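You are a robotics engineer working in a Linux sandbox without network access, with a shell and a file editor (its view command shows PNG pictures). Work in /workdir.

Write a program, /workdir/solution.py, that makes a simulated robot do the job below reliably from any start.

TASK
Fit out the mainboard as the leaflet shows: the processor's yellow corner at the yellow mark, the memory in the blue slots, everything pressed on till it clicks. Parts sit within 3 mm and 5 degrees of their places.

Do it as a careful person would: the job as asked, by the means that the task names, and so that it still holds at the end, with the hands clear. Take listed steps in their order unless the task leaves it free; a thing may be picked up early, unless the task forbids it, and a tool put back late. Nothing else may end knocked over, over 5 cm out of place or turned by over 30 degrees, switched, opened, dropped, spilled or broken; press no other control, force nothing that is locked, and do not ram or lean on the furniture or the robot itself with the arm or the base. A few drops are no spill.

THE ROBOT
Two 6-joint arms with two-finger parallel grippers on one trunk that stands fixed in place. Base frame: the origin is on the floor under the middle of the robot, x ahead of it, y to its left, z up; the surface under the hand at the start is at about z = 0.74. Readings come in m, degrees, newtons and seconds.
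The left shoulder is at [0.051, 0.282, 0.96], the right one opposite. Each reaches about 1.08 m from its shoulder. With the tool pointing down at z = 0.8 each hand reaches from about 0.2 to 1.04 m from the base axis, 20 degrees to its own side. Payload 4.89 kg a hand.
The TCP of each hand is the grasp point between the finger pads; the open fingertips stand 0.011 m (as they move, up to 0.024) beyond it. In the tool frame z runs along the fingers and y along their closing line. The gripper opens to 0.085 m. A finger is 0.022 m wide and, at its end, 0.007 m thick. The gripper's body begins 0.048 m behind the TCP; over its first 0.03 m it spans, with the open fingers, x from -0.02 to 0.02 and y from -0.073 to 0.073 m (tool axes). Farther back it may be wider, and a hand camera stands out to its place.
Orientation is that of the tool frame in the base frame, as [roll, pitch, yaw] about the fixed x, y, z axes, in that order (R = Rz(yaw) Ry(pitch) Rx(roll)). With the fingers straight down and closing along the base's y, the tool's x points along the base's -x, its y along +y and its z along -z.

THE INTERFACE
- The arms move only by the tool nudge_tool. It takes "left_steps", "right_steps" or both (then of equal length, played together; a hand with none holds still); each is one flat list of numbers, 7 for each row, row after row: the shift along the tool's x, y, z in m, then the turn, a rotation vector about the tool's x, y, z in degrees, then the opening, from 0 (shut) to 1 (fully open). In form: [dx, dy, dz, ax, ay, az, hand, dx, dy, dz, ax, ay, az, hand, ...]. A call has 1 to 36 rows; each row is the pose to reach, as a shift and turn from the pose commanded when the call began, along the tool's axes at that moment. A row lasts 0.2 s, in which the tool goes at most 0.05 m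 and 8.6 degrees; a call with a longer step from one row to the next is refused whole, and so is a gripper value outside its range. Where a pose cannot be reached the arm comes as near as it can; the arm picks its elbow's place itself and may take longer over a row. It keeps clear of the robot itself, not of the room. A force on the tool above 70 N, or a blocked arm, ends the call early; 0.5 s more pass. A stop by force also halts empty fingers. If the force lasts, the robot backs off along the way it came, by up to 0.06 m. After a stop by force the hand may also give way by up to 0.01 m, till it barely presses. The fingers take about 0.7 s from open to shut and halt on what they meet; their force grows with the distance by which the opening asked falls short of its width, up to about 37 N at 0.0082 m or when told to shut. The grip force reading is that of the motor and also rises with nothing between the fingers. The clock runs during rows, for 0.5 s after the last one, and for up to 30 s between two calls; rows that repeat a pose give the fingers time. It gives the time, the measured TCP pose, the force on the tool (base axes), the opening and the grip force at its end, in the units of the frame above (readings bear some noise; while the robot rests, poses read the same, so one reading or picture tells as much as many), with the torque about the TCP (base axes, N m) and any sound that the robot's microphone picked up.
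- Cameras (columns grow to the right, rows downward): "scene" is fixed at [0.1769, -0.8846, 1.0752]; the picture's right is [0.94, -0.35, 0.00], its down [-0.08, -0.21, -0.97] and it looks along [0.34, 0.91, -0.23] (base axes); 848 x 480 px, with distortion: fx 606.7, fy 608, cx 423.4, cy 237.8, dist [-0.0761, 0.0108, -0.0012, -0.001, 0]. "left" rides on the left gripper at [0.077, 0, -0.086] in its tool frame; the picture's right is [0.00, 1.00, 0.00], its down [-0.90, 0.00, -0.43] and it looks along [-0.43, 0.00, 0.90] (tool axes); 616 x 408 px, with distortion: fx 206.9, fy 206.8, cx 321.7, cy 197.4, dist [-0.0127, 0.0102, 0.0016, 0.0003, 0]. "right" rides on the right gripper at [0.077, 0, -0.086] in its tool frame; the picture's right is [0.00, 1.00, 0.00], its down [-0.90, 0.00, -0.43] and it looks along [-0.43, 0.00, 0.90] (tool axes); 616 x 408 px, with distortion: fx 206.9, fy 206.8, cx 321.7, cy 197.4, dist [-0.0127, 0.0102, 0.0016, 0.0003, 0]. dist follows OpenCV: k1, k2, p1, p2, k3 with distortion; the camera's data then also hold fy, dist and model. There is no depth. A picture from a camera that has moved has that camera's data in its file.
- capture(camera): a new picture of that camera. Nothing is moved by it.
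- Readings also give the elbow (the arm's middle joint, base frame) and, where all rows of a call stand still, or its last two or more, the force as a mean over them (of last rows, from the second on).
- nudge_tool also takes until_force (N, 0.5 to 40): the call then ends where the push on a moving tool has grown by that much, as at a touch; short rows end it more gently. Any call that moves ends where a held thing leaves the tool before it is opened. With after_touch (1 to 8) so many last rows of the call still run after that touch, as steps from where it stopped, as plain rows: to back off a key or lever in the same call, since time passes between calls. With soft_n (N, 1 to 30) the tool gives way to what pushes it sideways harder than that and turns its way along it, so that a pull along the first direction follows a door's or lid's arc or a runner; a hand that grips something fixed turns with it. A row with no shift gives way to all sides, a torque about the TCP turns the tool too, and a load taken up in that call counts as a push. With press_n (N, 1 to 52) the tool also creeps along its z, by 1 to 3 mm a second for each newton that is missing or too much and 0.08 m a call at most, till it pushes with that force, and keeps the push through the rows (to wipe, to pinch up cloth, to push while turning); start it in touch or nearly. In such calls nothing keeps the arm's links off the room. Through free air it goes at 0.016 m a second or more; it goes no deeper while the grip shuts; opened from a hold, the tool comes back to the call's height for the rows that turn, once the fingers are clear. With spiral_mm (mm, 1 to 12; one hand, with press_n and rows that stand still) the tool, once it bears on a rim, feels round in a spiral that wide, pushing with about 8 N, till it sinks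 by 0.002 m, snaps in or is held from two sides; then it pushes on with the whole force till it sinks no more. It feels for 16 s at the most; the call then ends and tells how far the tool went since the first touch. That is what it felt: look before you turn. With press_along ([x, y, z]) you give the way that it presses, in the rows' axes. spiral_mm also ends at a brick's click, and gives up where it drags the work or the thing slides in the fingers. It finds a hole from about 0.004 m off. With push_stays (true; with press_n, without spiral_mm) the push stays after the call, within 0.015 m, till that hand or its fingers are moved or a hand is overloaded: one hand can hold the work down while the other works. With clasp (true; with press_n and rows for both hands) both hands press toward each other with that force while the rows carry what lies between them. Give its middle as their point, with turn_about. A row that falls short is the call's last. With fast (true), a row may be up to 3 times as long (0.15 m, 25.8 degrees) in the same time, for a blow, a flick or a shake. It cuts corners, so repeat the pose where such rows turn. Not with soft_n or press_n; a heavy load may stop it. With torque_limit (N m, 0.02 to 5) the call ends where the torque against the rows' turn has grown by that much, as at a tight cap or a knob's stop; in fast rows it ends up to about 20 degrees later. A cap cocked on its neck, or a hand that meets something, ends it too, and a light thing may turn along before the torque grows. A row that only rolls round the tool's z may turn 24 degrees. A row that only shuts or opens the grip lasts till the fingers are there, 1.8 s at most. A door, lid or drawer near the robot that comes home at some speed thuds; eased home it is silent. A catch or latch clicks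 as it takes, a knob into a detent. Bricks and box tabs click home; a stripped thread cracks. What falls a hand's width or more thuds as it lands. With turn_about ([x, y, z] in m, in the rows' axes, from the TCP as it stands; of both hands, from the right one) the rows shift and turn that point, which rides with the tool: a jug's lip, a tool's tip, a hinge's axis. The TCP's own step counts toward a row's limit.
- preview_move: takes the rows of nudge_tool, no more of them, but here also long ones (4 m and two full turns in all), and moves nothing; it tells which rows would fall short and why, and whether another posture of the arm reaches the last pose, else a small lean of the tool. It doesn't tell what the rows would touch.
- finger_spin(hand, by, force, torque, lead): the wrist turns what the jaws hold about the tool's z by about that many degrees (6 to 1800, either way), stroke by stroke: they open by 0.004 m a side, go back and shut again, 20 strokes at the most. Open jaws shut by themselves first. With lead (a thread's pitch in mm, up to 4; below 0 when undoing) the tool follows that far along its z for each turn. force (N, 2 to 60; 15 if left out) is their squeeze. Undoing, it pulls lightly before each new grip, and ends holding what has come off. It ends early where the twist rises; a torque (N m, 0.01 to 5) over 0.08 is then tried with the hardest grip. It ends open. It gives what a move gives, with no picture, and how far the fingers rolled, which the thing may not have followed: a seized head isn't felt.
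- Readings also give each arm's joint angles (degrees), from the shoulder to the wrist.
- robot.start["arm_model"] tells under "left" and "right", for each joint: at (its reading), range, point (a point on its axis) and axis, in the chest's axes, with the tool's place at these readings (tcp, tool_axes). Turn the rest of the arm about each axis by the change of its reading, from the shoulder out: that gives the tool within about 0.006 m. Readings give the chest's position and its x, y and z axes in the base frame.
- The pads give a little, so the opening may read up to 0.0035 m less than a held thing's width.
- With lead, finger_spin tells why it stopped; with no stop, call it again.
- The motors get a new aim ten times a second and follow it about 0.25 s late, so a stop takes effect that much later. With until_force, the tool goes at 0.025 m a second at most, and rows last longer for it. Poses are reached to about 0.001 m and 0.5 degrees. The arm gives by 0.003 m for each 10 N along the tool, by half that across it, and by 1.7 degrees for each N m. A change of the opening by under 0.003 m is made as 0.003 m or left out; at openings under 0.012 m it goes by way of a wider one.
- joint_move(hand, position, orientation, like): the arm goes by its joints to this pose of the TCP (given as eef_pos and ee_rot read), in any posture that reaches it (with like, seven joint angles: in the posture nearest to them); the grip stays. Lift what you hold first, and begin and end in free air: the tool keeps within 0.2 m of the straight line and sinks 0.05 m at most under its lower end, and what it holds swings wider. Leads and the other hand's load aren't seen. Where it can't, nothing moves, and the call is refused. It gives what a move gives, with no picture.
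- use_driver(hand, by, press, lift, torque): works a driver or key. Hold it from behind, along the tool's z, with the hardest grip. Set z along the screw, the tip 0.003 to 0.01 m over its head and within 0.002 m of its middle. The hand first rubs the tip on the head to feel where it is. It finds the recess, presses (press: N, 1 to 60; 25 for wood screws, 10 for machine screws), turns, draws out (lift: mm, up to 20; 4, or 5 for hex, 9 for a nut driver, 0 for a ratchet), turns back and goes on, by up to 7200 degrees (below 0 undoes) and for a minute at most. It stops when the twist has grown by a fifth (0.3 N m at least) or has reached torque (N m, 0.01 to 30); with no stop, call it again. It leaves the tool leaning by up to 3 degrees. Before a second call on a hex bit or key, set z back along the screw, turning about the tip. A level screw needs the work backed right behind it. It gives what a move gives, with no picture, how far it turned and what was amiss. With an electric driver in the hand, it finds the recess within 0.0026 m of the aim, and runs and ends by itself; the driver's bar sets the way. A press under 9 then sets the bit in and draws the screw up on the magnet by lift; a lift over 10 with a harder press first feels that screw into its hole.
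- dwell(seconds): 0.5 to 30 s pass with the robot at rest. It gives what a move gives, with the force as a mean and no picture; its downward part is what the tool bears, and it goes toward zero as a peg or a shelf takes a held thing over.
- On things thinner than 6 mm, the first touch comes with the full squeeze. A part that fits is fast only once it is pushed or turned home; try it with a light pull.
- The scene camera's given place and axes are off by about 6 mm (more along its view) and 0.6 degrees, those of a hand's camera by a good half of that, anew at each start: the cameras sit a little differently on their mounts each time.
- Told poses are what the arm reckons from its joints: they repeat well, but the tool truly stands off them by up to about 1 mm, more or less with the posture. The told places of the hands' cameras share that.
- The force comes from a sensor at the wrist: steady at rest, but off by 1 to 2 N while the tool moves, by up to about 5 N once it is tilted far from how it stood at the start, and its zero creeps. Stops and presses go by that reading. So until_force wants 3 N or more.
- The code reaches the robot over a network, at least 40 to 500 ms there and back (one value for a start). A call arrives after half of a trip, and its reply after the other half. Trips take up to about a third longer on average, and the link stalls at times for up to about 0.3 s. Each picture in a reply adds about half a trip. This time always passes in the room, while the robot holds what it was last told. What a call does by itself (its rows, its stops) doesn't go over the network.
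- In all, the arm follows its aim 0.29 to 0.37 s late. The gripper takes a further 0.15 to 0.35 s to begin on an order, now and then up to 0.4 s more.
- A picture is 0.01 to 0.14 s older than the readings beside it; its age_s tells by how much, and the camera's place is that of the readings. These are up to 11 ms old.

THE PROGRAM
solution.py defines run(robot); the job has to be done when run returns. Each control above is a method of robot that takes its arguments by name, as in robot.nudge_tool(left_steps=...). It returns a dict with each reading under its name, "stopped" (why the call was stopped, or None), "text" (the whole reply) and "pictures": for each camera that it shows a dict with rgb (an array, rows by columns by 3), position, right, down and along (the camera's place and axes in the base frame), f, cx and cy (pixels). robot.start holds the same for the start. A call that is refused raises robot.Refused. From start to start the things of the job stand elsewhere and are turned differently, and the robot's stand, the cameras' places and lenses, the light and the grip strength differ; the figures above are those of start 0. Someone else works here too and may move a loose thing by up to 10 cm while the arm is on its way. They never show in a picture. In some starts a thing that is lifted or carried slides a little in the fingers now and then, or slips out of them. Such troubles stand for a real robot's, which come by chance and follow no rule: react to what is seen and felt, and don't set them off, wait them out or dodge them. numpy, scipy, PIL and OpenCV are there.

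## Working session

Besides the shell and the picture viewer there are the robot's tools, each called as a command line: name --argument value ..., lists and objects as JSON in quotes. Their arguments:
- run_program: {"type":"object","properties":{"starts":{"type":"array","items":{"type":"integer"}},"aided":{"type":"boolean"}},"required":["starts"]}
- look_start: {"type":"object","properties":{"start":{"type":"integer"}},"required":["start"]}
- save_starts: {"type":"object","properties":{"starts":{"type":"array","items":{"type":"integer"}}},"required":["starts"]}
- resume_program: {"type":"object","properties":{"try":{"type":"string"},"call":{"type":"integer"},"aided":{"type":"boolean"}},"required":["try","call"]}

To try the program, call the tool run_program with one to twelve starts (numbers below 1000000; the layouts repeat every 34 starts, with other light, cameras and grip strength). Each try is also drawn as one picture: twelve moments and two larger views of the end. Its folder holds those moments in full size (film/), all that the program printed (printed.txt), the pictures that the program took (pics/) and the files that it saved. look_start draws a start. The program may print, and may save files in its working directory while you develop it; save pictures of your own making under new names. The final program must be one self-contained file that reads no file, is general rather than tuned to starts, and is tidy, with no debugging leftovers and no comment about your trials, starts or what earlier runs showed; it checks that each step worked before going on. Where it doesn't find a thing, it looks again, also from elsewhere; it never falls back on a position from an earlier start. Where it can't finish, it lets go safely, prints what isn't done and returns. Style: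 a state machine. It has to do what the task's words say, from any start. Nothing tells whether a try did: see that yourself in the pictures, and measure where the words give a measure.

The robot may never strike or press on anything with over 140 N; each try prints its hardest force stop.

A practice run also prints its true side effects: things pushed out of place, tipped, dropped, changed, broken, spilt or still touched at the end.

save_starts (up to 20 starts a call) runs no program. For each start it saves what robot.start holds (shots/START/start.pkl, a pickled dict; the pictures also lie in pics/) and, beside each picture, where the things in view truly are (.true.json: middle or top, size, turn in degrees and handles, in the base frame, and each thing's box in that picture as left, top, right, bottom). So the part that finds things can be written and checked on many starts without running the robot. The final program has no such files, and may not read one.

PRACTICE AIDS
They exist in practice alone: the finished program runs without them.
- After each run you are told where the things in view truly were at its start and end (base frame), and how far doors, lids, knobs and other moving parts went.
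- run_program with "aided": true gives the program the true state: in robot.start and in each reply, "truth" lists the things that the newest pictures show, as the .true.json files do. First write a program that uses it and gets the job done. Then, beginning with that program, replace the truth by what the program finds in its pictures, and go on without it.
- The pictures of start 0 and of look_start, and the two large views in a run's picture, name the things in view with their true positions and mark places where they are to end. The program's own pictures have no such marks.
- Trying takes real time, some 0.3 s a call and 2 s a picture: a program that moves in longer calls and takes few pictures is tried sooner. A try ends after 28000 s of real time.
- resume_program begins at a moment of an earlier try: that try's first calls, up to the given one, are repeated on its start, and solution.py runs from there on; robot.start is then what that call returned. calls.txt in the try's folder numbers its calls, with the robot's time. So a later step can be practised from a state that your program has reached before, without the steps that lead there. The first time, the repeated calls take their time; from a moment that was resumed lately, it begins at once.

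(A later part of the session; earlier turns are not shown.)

```bash
cd /workdir/dev; ls; wc -l src/*.py; cat src/h_job.py
```

```text
I.npy
Z.npy
_tmp.py
ba.pkl
ba.py
base0.py
build.py
cal6.py
core.py
crop.py
dbg.py
drops.py
edit.py
ev.py
ev1.py
ev2.py
ev3.py
frame.py
geo.py
harness.py
hts.py
late.py
marks.npy
marks.py
mem.py
memx.py
memy.py
mk
mock.py
mont.py
nat.py
nom.py
py
q.py
quick.py
r5l.pkl
r6.pkl
r7l.pkl
rg
rk.py
sab.py
sh
side.py
slips.py
src
st.py
sv.py
sweep.py
t_err.py
t_model.py
t_phys.py
t_survey.py
tab.py
tilts.py
tr
trace.py
viz.py
   358 src/a_geometry.py
   223 src/b1_models.py
    22 src/b2_marks.py
   265 src/c1_vision.py
   259 src/c2_search.py
   199 src/d_hand.py
    68 src/e_board.py
   112 src/f_bench.py
   234 src/g_plan.py
   546 src/h_job.py
  2286 total
# ---------------------------------------------------------------------------------- the job

TOUCH, NUDGE, PULL = 5, 9, 30    # newtons
PRESSES, PUSHES = (14, 21, 28), (22, 34)    # newtons, with a part in the fingers and under them
# Hand poses over the board (the left hand's; the right's are mirrored): place, roll, pitch, yaw.
CALIBRATION_POSES = [(30, 0, 90, 20, 0, 0), (20, 30, 75, 0, 0, 60), (10, 0, 80, 0, 0, 0),
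                     (20, -30, 75, 0, 0, -60), (0, 0, 90, 0, -20, 0), (30, -10, 85, -30, 0, 0)]
SURVEY_PLACES = [(-133, 130), (7, 150), (127, 150), (127, 320), (7, 320), (-133, 320)]
BENCH_REACH = (350, 480)    # how far from the board things are looked for
# Where around its seat a part that does not go in is tried.
FEELERS = [(0, 0), (0.9, 0), (-0.9, 0), (0, 0.9), (0, -0.9)]
RESTING = doubt((8, 8, 0.25), (0.2, 0.2, 15))


class State(Enum):
    FIND_BOARD = auto()
    CALIBRATE = auto()
    SURVEY = auto()
    CHOOSE = auto()
    LOCATE = auto()
    SEARCH = auto()
    PICK = auto()
    SLIDE_OUT = auto()
    MEASURE = auto()
    SET_DOWN = auto()
    LAY_DOWN = auto()
    HAND_OVER = auto()
    INSERT = auto()
    PUSH_HOME = auto()
    RECOVER = auto()
    FINISH = auto()
    DONE = auto()


class Job:
    """The state machine: each state is a method that does its step and names the next state."""

    PATIENCE = 12    # setbacks that are borne on one part

    def __init__(self, robot):
        self.troubles = (Setback, robot.Refused)
        self.bench = Bench(robot)
        self.todo = [(kind, seat) for kind in KINDS for seat in kind.seats]
        self.part = self.seat = self.route = self.source = None
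        self.first_views, self.origins, self.tried, self.shoved = [], {}, [], []
        self.setbacks = self.pushes = self.tugs = 0

    def run(self):
        state = State.FIND_BOARD
        while state is not State.DONE:
            try:
                state = getattr(self, state.name.lower())()
            except self.troubles as trouble:
                print(f'{self.part.kind.name if self.part else "survey"}, {state.name}: {trouble}')
                self.setbacks += 1
                state = State.RECOVER if self.setbacks <= self.PATIENCE else State.FINISH

    # -- getting to know the bench

    def find_board(self):
        bench, views = self.bench, []
        for hand in bench.hands:
            hand.move(shift(z=max(1070 - spot(hand.pose)[Z], 0)) @ hand.pose)
        for x, y in ((520, 230), (680, 200), (420, 160), (600, 330)):
            for hand in bench.hands:
                hand.move(shift(x + 15 * self.setbacks, hand.outward * y, 1070))
            views = views[-2:] + [hand.look() for hand in bench.hands]
            fits = search(BOARD, views, [], (600, 0, bench.table), 350, attitudes())
            if fits and fits[0].quality > 0.13:
                bench.board = levelled(fits[0].pose)
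                bench.fixtures, bench.parts = [Body(BOARD, bench.board)], []
                return State.CALIBRATE
        raise Setback('the mainboard is not in sight')

    def calibrate(self):
        """Measures each camera's mount on the board, and ties both arms to the board."""
        bench = self.bench
        for hand in bench.hands:
            bench.rest(hand.other)
            views = []
            for pose in np.multiply(CALIBRATION_POSES, [1, hand.outward] * 3):
                pose = bench.board @ shift(*pose[:3]) @ turn('xyz', pose[3:])
                bench.travel(hand, bench.viewpoint(hand, pose))
                views.append(hand.look())
            mount, board = calibrate(views, bench.board)
            if hand is bench.hands[0]:
                bench.board = board
            hand.mount, hand.frame = hand.mount @ mount, bench.board @ inv(board) @ hand.frame
        bench.table = spot(bench.board)[Z] - BOARD_HEIGHT
        bench.fixtures = [Body(BOARD, bench.board)]
        return State.SURVEY

    def overview(self, offset=(0, 0, 0)):
        """Pictures of the whole bench."""
        bench, views = self.bench, []
        for hand in bench.hands[::-1]:
            bench.rest(hand.other)
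            hand.opening = SPAN
            for x, y in SURVEY_PLACES:
                pose = bench.board @ shift(x, hand.outward * y, 185) @ shift(*offset)
                bench.travel(hand, bench.viewpoint(hand, pose))
                views.append(hand.look())
        return views

    def survey(self):
        """Finds the leaflet, the racks with their parts, and the parts that lie loose."""
        racked = {kind for rack in RACKS for kind, _ in rack.stock}
        missing = [LEAFLET, *RACKS[::-1], *(kind for kind, _ in self.todo if kind not in racked)]
        for offset in ((0, 0, 0), (-50, 60, -20), (-25, -60, 30)):
            views = self.overview(offset)
            self.first_views = self.first_views if any(offset) else views
            missing = [thing for thing in missing if not self.discover(thing, views)]
            if not missing:
                self.origins = {part: part.body for part in self.bench.parts}
                return State.CHOOSE
        raise Setback('some things are not in sight')

    def discover(self, thing, views):
        bench = self.bench
        centre = spot(bench.board, (0, 0, -BOARD_HEIGHT))
        reach, ways, least = BENCH_REACH, attitudes(), 0.23
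        if thing is LEAFLET:
            shape, centre, reach = LEAFLET_FOOT, centre + [270, 0, 0], (140, 350)
            ways = [way for way in ways if abs(yaw_of(way)) < 40]
        elif thing in RACKS:
            shape = thing.stocked
        else:
            shape, least = thing.shape, thing.quality
            ways = attitudes(max(thing.symmetry, thing.lookalikes))
        fits = search(shape, views, bench.things(), centre, reach, ways)
        if not fits or fits[0].quality < least:
            return False
        pose = shift(*spot(fits[0].pose)[:2], bench.table) @ turn('z', yaw_of(fits[0].pose))
        if thing is LEAFLET:
            bench.fixtures.append(Body(LEAFLET, pose))
        elif thing in RACKS:
            bench.fixtures.append(Body(thing.shape, pose))
            bench.parts += [Part(kind, pose @ shift(*place)) for kind, place in thing.stock]
        else:
            bench.parts.append(Part(thing, right_way_round(thing, pose, views, bench.things())))
        return True

    # -- finding the next part

    def choose(self):
        if not self.todo:
            return State.FINISH
        kind, place = self.todo[0]
        self.seat = self.bench.board @ shift(*place)
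        self.part = min((part for part in self.bench.parts if part.kind is kind and not part.seated),
                        key=lambda part: norm(part.middle - spot(self.seat)))
        self.source, self.tried, self.shoved = self.part.pose, [], []
        self.setbacks = self.pushes = self.tugs = 0
        return State.LOCATE

    def locate(self):
        """Takes a close look at the part where it is thought to be."""
        part, kind = self.part, self.part.kind
        fit = self.inspect(part.pose)
        miss = apart(fit.pose, part.pose, kind.shape.middle)[0]
        undisturbed = miss < 4 and not self.setbacks
        if miss > 17 or fit.quality < kind.quality * (0.7 if undisturbed else 1):
            return State.SEARCH
        return self.found_at(fit.pose)

    def search(self):
        """Looks for a part that was moved or has fallen, by what has changed since the survey."""
        bench, kind = self.bench, self.part.kind
        gone = [body for part, body in self.origins.items() if part.seated or part is self.part]
        known = [body for body in gone if spot(body.pose)[Z] > bench.table + 10]
        known += [part.body for part in bench.parts if part.seated]
        changes = Changes(self.first_views, self.overview(), bench.table + 12, bench.things(self.part),
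                          gone, known, self.origins[self.part])
        best = Fit(None, 0)
        for guess in self.guesses(changes):
            fit = self.inspect(guess)
            plain = kind.stands and tilt_of(fit.pose) < 3 and fit.quality > 1.3 * kind.quality
            best = max(best, fit if plain else changes.weighed(kind.shape, fit), key=quality)
            if best.quality > kind.quality:
                break
        if best.quality < 0.6 * kind.quality:
            raise Setback('it is not in sight')
        return self.found_at(best.pose)

    def guesses(self, changes):
        """Poses that a lost part may have: where something is new, along its way, or anywhere."""
        bench, part, kind = self.bench, self.part, self.part.kind
        centre = spot(bench.board, (0, 0, -BOARD_HEIGHT))

        def finds(views, place, reach, fallen=True):
            fit = search_part(kind, views, bench.things(part), (*place[:2], bench.table), reach,
                              fallen and changes)
            return [fit.pose] * int(fit.quality > 0.55 * kind.quality)

        hints = list(changes.places(lattice(BENCH_REACH, 4) + centre, 4 + self.setbacks))
        hints.insert(1 if self.tried else 0, part.middle)
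        for place in hints:
            yield from finds(self.look_around(place), place, 30 + kind.shape.radius)
        for place in (part.middle, spot(self.source), spot(bench.board, (SOCKET_X, 0, 15))):
            views = self.look_around(place, 90, 140 - 5 * self.setbacks)
            yield from finds(views, place, 60)
            yield from finds(views, place, 140)
        yield from finds(changes.views, centre, BENCH_REACH, fallen=not kind.stands)

    def found_at(self, pose):
        self.part.pose = pose
        return State.PUSH_HOME if self.at_seat() and self.pushes < 3 else State.PICK

    def inspect(self, guess):
        """The part's pose near a guess, from close pictures."""
        kind = self.part.kind
        views = self.look_around(spot(guess, kind.shape.middle), kind.spread)
        fit, others = self.fit_at(guess, views), self.bench.things(self.part)
        if any(body.shape is kind.shape and apart(body.pose, fit.pose, kind.shape.middle)[0] < 3
               for body in others):
            return Fit(fit.pose, 0)    # that is another one of its kind
        return Fit(right_way_round(kind, fit.pose, views, others), fit.quality)

    def look_around(self, point, spread=55, height=85):
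        """Pictures of a place from three sides, by the nearer hand."""
        bench, views = self.bench, []
        hand = bench.nearer_hand(point)
        bench.rest(hand.other)
        hand.opening = SPAN
        for x, y in (40 + spread / 2, spread), (40 + spread / 2, -spread), (50 - spread, 0):
            bench.travel(hand, bench.viewpoint(hand, shift(*point + [x, hand.outward * y, height])))
            views.append(hand.look())
        return views

    def fit_at(self, guess, views):
        """Fits the part near a guess; as resting flat unless the pictures clearly say no."""
        shape, guise, others = self.part.kind.shape, self.part.kind.guise, self.bench.things(self.part)
        free = max((refine(*guise(guess @ alias), views, others) for alias in self.part.kind.aliases),
                   key=quality)
        beside = shift(*step_between(guess, free.pose, shape.middle)[:2]) @ guess
        starts = [bedded(shape, pose, others) for pose in (guess, beside, free.pose)]
        fits = [refine(*guise(pose), views, others, RESTING) for pose in starts] + [free]
        trust = 1.3 if apart(starts[0], guess)[1] < 12 else 1.12
        return fits[np.argmax(np.multiply([fit.quality for fit in fits], (trust, trust, 1.12, 1)))]

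    def seat_for(self, pose):
        """The seat, turned so as to be nearest to a pose of the part."""
        return min(self.seat @ self.part.kind.turns, key=lambda seat: apart(seat, pose)[1])

    def at_seat(self):
        """Whether the part is so close to its seat that it can be pressed home from there."""
        part, seat = self.part, self.seat_for(self.part.pose)
        offset, play = spot(part.pose) - spot(seat), 6 if part.kind.sunken else 2.5
        return (norm(offset[:2]) < play and offset[Z] < part.kind.catch + 2
                and apart(seat, part.pose)[1] < 2.5 * play)

    # -- taking it

    def holds(self, grasps):
        """Pairs of hand and grasp; the farther hand and grasps that have failed cost more."""
        holds, nearer = [], self.bench.nearer_hand(self.part.middle)
        for grasp in grasps:
            cost = grasp.cost + sum(1.0 + 0.7 * np.allclose(grasp.hold[:3, :3], old.hold[:3, :3], atol=0.1)
                                    for old in self.tried[1:] if abs(old.width - grasp.width) < 1)
            holds += [(hand, grasp._replace(cost=cost + (hand is not nearer))) for hand in self.bench.hands]
        return holds

    def pick(self):
        part, bench, at_seat = self.part, self.bench, self.at_seat()
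        self.route = plan_route(bench, part, self.seat, self.holds(grasps_of(part.kind)))
        if not self.route and sum(old.askew for old in self.tried) < 2 + 2 * len(self.shoved):
            self.route = plan_fetch(part.body, bench.things(part), self.holds(askew_grasps(part)),
                                    GRAZING if self.jams() else LEAST_GAP)
        if not self.route:
            return State.SLIDE_OUT
        stand = self.route.start
        self.source = part.pose = stand.pose
        self.tried.append(stand.grasp)
        if len(self.tried) > self.PATIENCE:
            return State.FINISH
        bench.rest(stand.hand.other)
        self.aim(stand)
        self.seize(stand)
        # A loose part that did not come along the last time may be wedged; a twist frees it.
        twist = 15 * (-1) ** self.tugs if self.tugs and part.kind.stands and not at_seat else 0
        self.tugs += 1
        if not stand.hand.draw(30, PULL, twist):
            part.hand_to(None)
            if not at_seat:
                raise Setback('it does not come free')
            self.let_go(stand.hand, stand.opening)
            return self.tick_off()
        self.pushes = self.tugs = 0
        if not self.route.goal:
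            return State.LAY_DOWN
        as_planned = tilt_of(stand.pose) < 3 and abs(stand.hand.width - stand.grasp.width) < 2.6
        return self.next_leg() if as_planned else State.MEASURE

    def jams(self):
        """How often the part was to be pushed away from where it still lies."""
        return sum(norm(self.part.middle - place) < 10 for place in self.shoved)

    def slide_out(self):
        """Pushes a part that the fingers cannot get around into the open, with their tips."""
        part, bench = self.part, self.bench
        choices = list(islice(shoves(bench, part), 1 + self.jams() % 4))
        self.shoved.append(part.middle)
        if choices:
            stand, stroke = choices[-1]
            hand, way = stand.hand, np.r_[unit(stroke), 0]
            bench.rest(hand.other)
            hand.grip(0)
            bench.travel(hand, shift(z=30) @ stand.grasp.hold)
            hand.feel(32.5, TOUCH, slow=33)
            start = spot(hand.pose)
            for _ in range(3):    # the fingertips may catch on the ground
                hand.move(shift(z=0.8) @ hand.pose)
                if not hand.feel(max(norm(stroke) - way @ (spot(hand.pose) - start), 1), NUDGE, way, slow=0):
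                    break
            gained = way @ (spot(hand.pose) - start)
            self.source = part.pose = shift(*way * (gained - 4)) @ part.pose
            hand.move(shift(*-3 * way[:2], 1) @ hand.pose)
        raise Setback('the fingers could not get around it')

    def aim(self, stand):
        """Brings the open hand before the part, and makes sure that the part is still there."""
        hand, part, others = stand.hand, self.part, self.bench.things(self.part)
        hand.opening = stand.opening
        self.bench.travel(hand, part.pose @ stand.grasp.hold @ shift(z=APPROACH))
        shape, pose = part.kind.guise(part.pose)
        fit = refine(shape, pose, [hand.look()], others, doubt((0.25, 0.5, 0.05), 0.1, hand.pose), (2, 1))
        if fit.quality < 0.4 * part.kind.quality and not part.holder and self.setbacks < 2:
            raise Setback('it is no longer where it was seen')
        if apart(fit.pose, pose)[0] < 2:
            part.pose = fit.pose @ inv(pose) @ part.pose
        hand.settle(part.pose @ stand.grasp.hold @ shift(z=APPROACH))

    def seize(self, stand):
        hand, grasp, kind = stand.hand, stand.grasp, self.part.kind
        target = self.part.pose @ grasp.hold
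        deeper = Body(gripper(grasp.width), target @ shift(z=-6))
        scant = grasp.scant and not self.part.holder and clearance(
            deeper, [part.body for part in self.bench.parts if part is not self.part], 1) > 0
        if hand.feel(APPROACH + 6 * scant, TOUCH, -target[:3, Z], slow=14 + 6 * scant):
            if spot(inv(target) @ hand.pose)[Z] > 2.5:
                raise Setback('the fingers met something on their way')
            # The fingertips advance as they shut; around a thin part they are to brush the ground.
            advance = fingertip(grasp.width) - fingertip(stand.opening)
            hand.play([shift(z=-1.5 if scant else advance + 0.3) @ hand.pose] * 2)
        hand.grip(0)
        widths = [grip.width for grip in kind.grips] if kind.sunken else [grasp.width]
        fitting = grasp.askew or min(widths) - 2.2 < hand.width < max(widths) + 2.6
        if hand.width < 0.5 or not fitting:
            raise Setback(f'the fingers closed to {hand.width:.1f} mm instead of {grasp.width:.1f} mm')
        self.part.hand_to(hand)

    def measure(self):
        """Holds the part over the board, where both cameras see how it sits in the fingers."""
        part, bench = self.part, self.bench
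        hand, shape, side = part.holder, part.kind.shape, -part.holder.outward
        station = bench.board @ shift(-65, 0, 105)
        facing = turn('z', side * (35 if hand.width < 15 and shape.radius > 40 else 55))
        pose = station @ facing @ shift(*-spot(part.place, shape.middle))
        while not bench.is_free(hand, pose, pose, 12) and pose[Z, 3] < bench.table + 300:
            station, pose = shift(z=15) @ station, shift(z=15) @ pose
        bench.travel(hand, pose)
        hand.other.opening = 15
        beside = station @ shift(40, side * 100, -15) @ turn('x', -side * 40) @ shift(z=fingertip(0))
        while not bench.is_free(hand.other, shift(z=60) @ beside, beside, 5) and apart(beside, station)[0] < 220:
            beside = shift(y=side * 15, z=4) @ beside
        bench.travel(hand.other, beside)
        views = [hand.look(), hand.other.look()]
        held = register(views[0], bench.board) @ hand.pose
        register(views[1], bench.board)
        bench.rest(hand.other)
        fit = fit_in_hand(part.kind, held, part.place, views)
        if fit.quality < 0.6 * part.kind.quality:
            return State.LAY_DOWN
        part.place = inv(held) @ right_way_round(part.kind, fit.pose, views, [])
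        return self.next_leg()

    def next_leg(self):
        """Plans on from the way in which the part now sits in the fingers."""
        part, hand = self.part, self.part.holder
        self.route = plan_route(self.bench, part, self.seat, [(hand, Grasp(inv(part.place), hand.width))])
        if not self.route.goal:
            return State.LAY_DOWN
        if self.route.final:
            return State.INSERT
        return State.HAND_OVER if self.route.taker else State.SET_DOWN

    # -- changing the grasp

    def set_down(self):
        goal = self.route.goal
        self.bench.travel(goal.hand, shift(z=45) @ goal.pose @ goal.grasp.hold)
        if not goal.hand.feel(53, TOUCH):
            raise Setback('it does not meet the table')
        self.let_go(goal.hand, goal.opening)
        self.source = self.part.pose = goal.pose
        return State.LOCATE

    def lay_down(self):
        """Puts whatever the hand holds on a bare spot of the table, whichever way up."""
        part, hand = self.part, self.part.holder
        self.bench.rest(hand.other)
        # A lying part is easiest to take up when its top points at the robot.
        heading = -np.degrees(np.arctan2(-part.place[Y, Z], 0.1 - part.place[X, Z]))
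        patch = free_patch(self.bench, part) @ turn('z', np.clip(heading, -110, 110))
        self.bench.travel(hand, shift(z=140) @ patch @ shift(*-spot(part.place, part.kind.shape.middle)[:2]))
        hand.move(shift(z=30 - fall_height(part.kind.shape, part.pose, self.bench.things(part))) @ hand.pose)
        hand.feel(50, TOUCH, slow=36)
        self.let_go(hand, hand.width + 14)
        self.source = part.pose
        return State.LOCATE

    def hand_over(self):
        giver, taker = self.route.goal, self.route.taker
        self.bench.travel(giver.hand, giver.pose @ giver.grasp.hold)
        taker.hand.opening = taker.opening
        self.bench.travel(taker.hand, self.part.pose @ taker.grasp.hold @ shift(z=2 * APPROACH))
        taker.hand.move(self.part.pose @ taker.grasp.hold @ shift(z=APPROACH))
        self.aim(taker)
        self.seize(taker)
        self.let_go(giver.hand, giver.opening, 2 * APPROACH)
        self.bench.rest(giver.hand)
        return State.MEASURE

    @staticmethod
    def let_go(hand, opening, distance=APPROACH):
        if hand.load:
            sunken = hand.load.kind.sunken
            hand.load.hand_to(None)
            if sunken:
                hand.grip(hand.width + 0.8)    # the pads guide it down
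        hand.grip(opening)
        hand.feel(distance, 20, hand.pose[:3, Z], slow=0)

    # -- fitting it

    def insert(self):
        """Lowers the part into its seat and, where the fingers have room, presses it home."""
        part, goal = self.part, self.route.goal
        hand, kind = goal.hand, part.kind
        seated = shift(z=-kind.catch) @ goal.pose
        self.bench.travel(hand, shift(z=kind.rim + 16) @ seated @ goal.grasp.hold)
        home = inv(register(hand.look(), self.bench.board)) @ seated @ goal.grasp.hold
        level, clicks = spot(home)[Z], hand.clicks
        for x, y in FEELERS if self.setbacks else FEELERS[:1]:
            hand.settle(shift(x, y, kind.rim + 9) @ home)
            if not hand.feel(kind.rim + 17, TOUCH if kind.sunken else NUDGE):
                raise Setback('it does not meet its seat')
            height = spot(hand.pose)[Z] - level
            if hand.clicks > clicks:
                break
            if height < kind.catch + 1.5:
                if kind.sunken:
                    hand.settle(shift(x, y, height + 0.6) @ home)
                    break
                if (hand.press(level, PRESSES if kind.clicks else PRESSES[:1])
                        or spot(hand.pose)[Z] - level < max(height - 2, kind.catch - 2, 1)):
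                    break
            hand.move(shift(z=8) @ hand.pose)
        else:
            raise Setback(f'it stands {height:.1f} mm above its seat')
        self.let_go(hand, goal.opening)
        self.source = part.pose = seated
        return self.tick_off() if kind.clicks and hand.clicks > clicks else State.PUSH_HOME

    def push_home(self):
        """Presses the part on with the shut fingers; where no click is due, touch and sight decide."""
        part, bench, kind = self.part, self.bench, self.part.kind
        hand = min(bench.hands, key=lambda hand: norm(spot(hand.pose) - part.middle))
        seat, others = self.seat_for(part.pose), bench.things(part)
        offset = step_between(seat, part.pose, kind.shape.middle)[:2] * kind.sunken
        clicks, heights = hand.clicks, []
        self.pushes += 1
        bench.rest(hand.other)
        hand.grip(0)
        for x, y in kind.push_at:
            home = pushing_pose(hand, Body(kind.shape, seat), (x, y, 0), others)
            level = spot(home)[Z]
            bench.travel(hand, shift(*offset, kind.rim + 6) @ home)
            if hand.feel(kind.rim + 12, TOUCH) and kind.sunken and self.pushes > 1:
                hand.rub(-offset, self.pushes - 0.5)
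                hand.feel(8, TOUCH)
            if spot(hand.pose)[Z] - level < (kind.catch + 2 if kind.clicks else 1):
                hand.press(level, PUSHES if kind.clicks else PRESSES[-1:])
            heights.append(spot(hand.pose)[Z] - level)
            hand.move(shift(z=APPROACH) @ home)
            if kind.clicks and hand.clicks > clicks:
                return self.tick_off()
        view = hand.look()
        if kind.clicks and hand.clicks == clicks and not (kind.sunken and self.pushes > 2):
            raise Setback('it does not click')
        register(view, bench.board)
        distance, angle = apart(refine(kind.shape, seat, [view], others, RESTING).pose, seat)
        if not -3 < max(heights) < 0.7 or distance > 2 or angle > 3:
            raise Setback(f'it is {max(heights):.1f} mm above and {distance:.1f} mm beside its place')
        return self.tick_off()

    def tick_off(self):
        self.part.pose, self.part.seated = self.seat_for(self.part.pose), True
        self.todo.pop(0)
        return State.CHOOSE

    # -- when things go wrong, and at the end

    def back_off(self):
        """Takes the empty hands off whatever they may touch."""
        for hand in self.bench.hands:
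            if not hand.load and spot(hand.pose)[Z] < self.bench.table + 240:
                self.let_go(hand, max(hand.opening, hand.width + 5 * (hand.opening == 0)))
                hand.feel(25, NUDGE, (0, 0, 1), slow=0)

    def recover(self):
        """Takes the part up again from wherever it is now."""
        part = self.part
        self.back_off()
        if not part:
            return State.FIND_BOARD
        if part.holder:
            self.bench.rest(part.holder.other)
            part.holder.draw(25, PULL)
            return State.MEASURE
        if norm(step_between(part.pose, self.source)[:2]) < 3:
            part.pose = self.source
        else:
            drop = fall_height(part.kind.shape, part.pose, self.bench.things(part))
            part.pose = shift(z=-drop) @ part.pose
        return State.LOCATE

    def finish(self):
        """Lets go of what is still held, takes the hands clear and tells what is left undone."""
        for hand in sorted(self.bench.hands, key=lambda hand: bool(hand.load)):
            try:
                self.back_off()
                if hand.load:
                    self.lay_down()
                self.bench.rest(hand)
            except self.troubles as trouble:
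                print(f'the {hand.side} hand stays where it is: {trouble}')
        if self.todo:
            print('not fitted:', ', '.join(kind.name for kind, _ in self.todo))
        else:
            print('the mainboard is fitted out')
        return State.DONE


def run(robot):
    Job(robot).run()
```

```bash
cd /workdir/dev; cat src/d_hand.py
```

```text
# ------------------------------------------------------------------------------------ hands

# A hand's frame is the tool frame turned so that z points up and x ahead with the fingers down.
UPRIGHT = turn('y', 180)
SPAN = 85.0


class Setback(Exception):
    """A step did not go as planned."""


def fingertip(opening):
    """How far the fingertips stand beyond the TCP."""
    return np.sqrt(57.5 ** 2 - (opening / 2 - 5.5) ** 2) - 33.7


def gripper(opening):
    """The shape of a hand with its camera and wrist."""
    return gripper_shape(round(2 * float(np.clip(opening, 0, SPAN))) / 2)


@lru_cache(None)
def gripper_shape(opening):
    inner, tip = opening / 2, -fingertip(opening)
    elbow = (62 + 0.07 * opening, 64 + 0.28 * opening)
    sections = [
        (11, [(inner, tip), (inner + 7, tip), (inner + 7, tip + 38), (inner, tip + 38)]),
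        (8, [(inner + 6, tip + 5.5), (inner + 11.5, tip + 5.5), (inner + 14, tip + 12),
             (inner + 15, tip + 40), (inner + 6, tip + 40)]),
        (15, [(inner + 1, tip + 38), (inner + 16, tip + 37), (inner + 32, tip + 47), elbow,
              (elbow[0] - 8, elbow[1] + 12), (8, 80)])]
    fingers = [prism([(side * y, z) for y, z in section], (-half, half), axis=X)
               for half, section in sections for side in (1, -1)]
    return Shape(*fingers, box(20, 28, (48, 80)), drum(42, (66, 150), sides=8),
                 drum(58, (150, 300), sides=8), box((-105, 54), 20, (80, 128)))


class Hand:
    """One arm with its gripper and camera."""

    ARM_LENGTH, WRIST_OFFSET, WRIST_LINK, TOOL_LENGTH = 817.0, 134.0, 100.0, 242.0
    GIVE = 0.7    # at most so many mm for each newton

    def __init__(self, robot, side):
        self.robot, self.side = robot, side
        self.outward = 1 if side == 'left' else -1
        base = np.add(robot.start['arm_model'][side]['point'][0], robot.start['chest position'])
        self.shoulder = base * 1000
        self.frame = np.eye(4)    # takes this arm's readings into the frame shared by both arms
        self.mount = np.eye(4)    # how the camera sits off its given place
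        self.other = self.load = None
        self.table_colours, self.clicks = [], 0
        self.read(robot.start)
        self.opening = min(self.width, SPAN)

    def read(self, reply):
        position = np.multiply(reply[self.side + '_eef_pos'], 1000)
        self.reading = shift(*position) @ turn('xyz', reply[self.side + '_ee_rot']) @ UPRIGHT
        self.width = reply[self.side + '_grip_width'] * 1000
        self.force = np.array(reply[self.side + '_contact_force'])
        self.stopped = reply['stopped']

    def listen(self, reply):
        self.clicks += any(line.startswith('heard') and ('snap' in line or 'click' in line)
                           for line in reply['text'].splitlines())

    @property
    def pose(self):
        return self.frame @ self.reading

    @property
    def body(self):
        return Body(gripper(self.width), self.pose)

    def reaches(self, pose):
        """Whether the arm can take a pose without stretching out or twisting to its limit."""
        wrist = spot(pose, (0, 0, self.TOOL_LENGTH)) - self.shoulder
        radius = np.hypot(wrist[X], wrist[Y])
        if radius < 1.5 * self.WRIST_OFFSET or abs(yaw_of(pose)) > 140:
            return False
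        heading = np.arctan2(wrist[Y], wrist[X]) + self.outward * np.arcsin(self.WRIST_OFFSET / radius)
        lateral = np.array([-np.sin(heading), np.cos(heading), 0])
        link = unit(np.cross(lateral, pose[:3, Z]))
        stretch = norm(wrist - lateral * (wrist @ lateral) - self.WRIST_LINK * link)
        return (180 < stretch < self.ARM_LENGTH - 8 and link @ pose[:3, X] > -0.95
                and abs(lateral @ pose[:3, Z]) < 0.95)

    def play(self, poses, **limits):
        """Passes through poses, a row each, reckoned from where the hand stands."""
        tool, rows = inv(self.pose @ UPRIGHT), []
        for pose in poses:
            step = step_between(np.eye(4), tool @ pose @ UPRIGHT)
            rows += [*step[:3] / 1000, *np.degrees(step[3:]), self.opening / SPAN]
        reply = self.robot.nudge_tool(**{self.side + '_steps': list(map(float, rows))}, **limits)
        self.listen(reply)
        for hand in (self, self.other):
            hand.read(reply)
        load = self.load or self.other.load
        if load and load.holder.width < 0.5:
            load.hand_to(None)
            raise Setback('it slipped out of the fingers')
        if load and 'left the tool' in str(self.stopped):
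            load.holder.grip(0)
            raise Setback('it is slipping')

    def move(self, target, pace=40.0):
        """Moves smoothly along a straight line through free air."""
        start = self.pose
        distance, angle = apart(start, target)
        angle = max(angle, abs(yaw_of(target) - yaw_of(start)))
        cruise = int(np.ceil(max(distance / pace, angle / 7, 1)))
        if cruise > 22:
            self.move(blend(start, target, 0.5), pace)
            return self.move(target, pace)
        speeds = np.convolve(np.ones(cruise), np.ones(3 if distance > 8 or angle > 4 else 1))
        self.play([blend(start, target, share) for share in speeds.cumsum() / speeds.sum()] + [target])
        distance, angle = apart(self.pose, target)
        if self.stopped or distance > 6 or angle > 3:
            raise Setback(self.stopped or 'the arm fell short of its aim')

    def settle(self, target):
        """Goes to a target close by, as exactly as the joints allow."""
        for _ in range(3):
            miss = step_between(self.pose, target)
            if norm(miss[:2]) < 0.45 and abs(miss[Z]) < 1 and np.degrees(norm(miss[3:])) < 0.35:
                break
            self.move(target)

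    def feel(self, depth, force, way=(0, 0, -1), slow=24.0):
        """Moves by up to `depth`, the last of it slowly, and tells whether it met something."""
        start, way, brisk = self.pose, np.array(way), max(depth - slow, 0)
        depths = np.r_[np.linspace(0, brisk, int(np.ceil(brisk / 15)) + 1)[1:],
                       np.linspace(brisk, depth, int(np.ceil((depth - brisk) / 1.5)) + 1)[1:], depth]
        self.play([shift(*way * d) @ start for d in depths], until_force=force)
        if self.stopped:
            return True
        flex = depth - way @ (spot(self.pose) - spot(start))
        bearing = flex > 2 and way @ self.force < -4
        if bearing:
            self.play([shift(*-way * flex) @ self.pose] * 2)
        return bearing

    def press(self, level, forces):
        """Presses down to a level, with one force after another, and tells whether it clicked."""
        clicks = self.clicks
        for force in forces:
            self.feel(max(spot(self.pose)[Z] - level + self.GIVE * force, 3), force, slow=36)
            if self.clicks > clicks or spot(self.pose)[Z] < level - 4:
                break
        return self.clicks > clicks

    def draw(self, height, force, twist=0):
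        """Draws the load upward, gently at first, and tells whether it came free."""
        self.play([stepped(self.pose, np.array([0, 0, z, 0, 0, np.radians(twist) * min(z / 6, 1)]))
                   for z in (*range(1, 9), height / 2, height, height)], until_force=force)
        return not self.stopped

    def rub(self, offset, radius):
        """Slides what lies under the fingertips by an offset and then in a ring, touching lightly."""
        start = shift(z=-2.5) @ self.pose
        end = shift(*offset) @ start
        line = [blend(start, end, share) for share in np.linspace(0, 1, 12)]
        ring = [shift(radius * np.cos(angle), radius * np.sin(angle)) @ end
                for angle in np.linspace(0, 3 * np.pi, 18)]
        self.play([start, *line, *ring, end, end, shift(z=3.5) @ end], until_force=16)

    def grip(self, opening):
        self.opening = float(np.clip(opening, 0, SPAN))
        self.play([self.pose] * 2)

    def look(self):
        reply = self.robot.capture(camera=self.side)
        self.listen(reply)
        picture = reply['pictures'][self.side]
        self.table_colours.append(table_colour(picture['rgb']))
        gains = TABLE_GREY / np.median(self.table_colours, 0)
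        pose = self.frame @ camera_pose(picture) @ self.mount
        return View(picture, pose, gains, [self.body, self.other.body])


def blend(start, end, share):
    """A hand pose between two others; the yaw never passes through the back."""
    yaws = np.array([yaw_of(start), yaw_of(end)])
    leans = [step_between(turn('z', yaw), pose) for yaw, pose in zip(yaws, (start, end))]
    weights = np.array([1 - share, share])
    return stepped(turn('z', weights @ yaws), weights @ leans)


def table_colour(rgb):
    """The commonest light colour in the half of a picture that looks down at the table."""
    colours = np.asarray(rgb, float)[:len(rgb) // 2:4, ::4].reshape(-1, 3)
    colours = colours[colours.min(1) >= np.percentile(colours.min(1), 65)]
    colour = np.median(colours, 0)
    for _ in range(4):
        distance = norm(colours - colour, axis=1)
        colour = np.median(colours[distance <= np.median(distance)], 0)
    return np.maximum(colour, 1)
```

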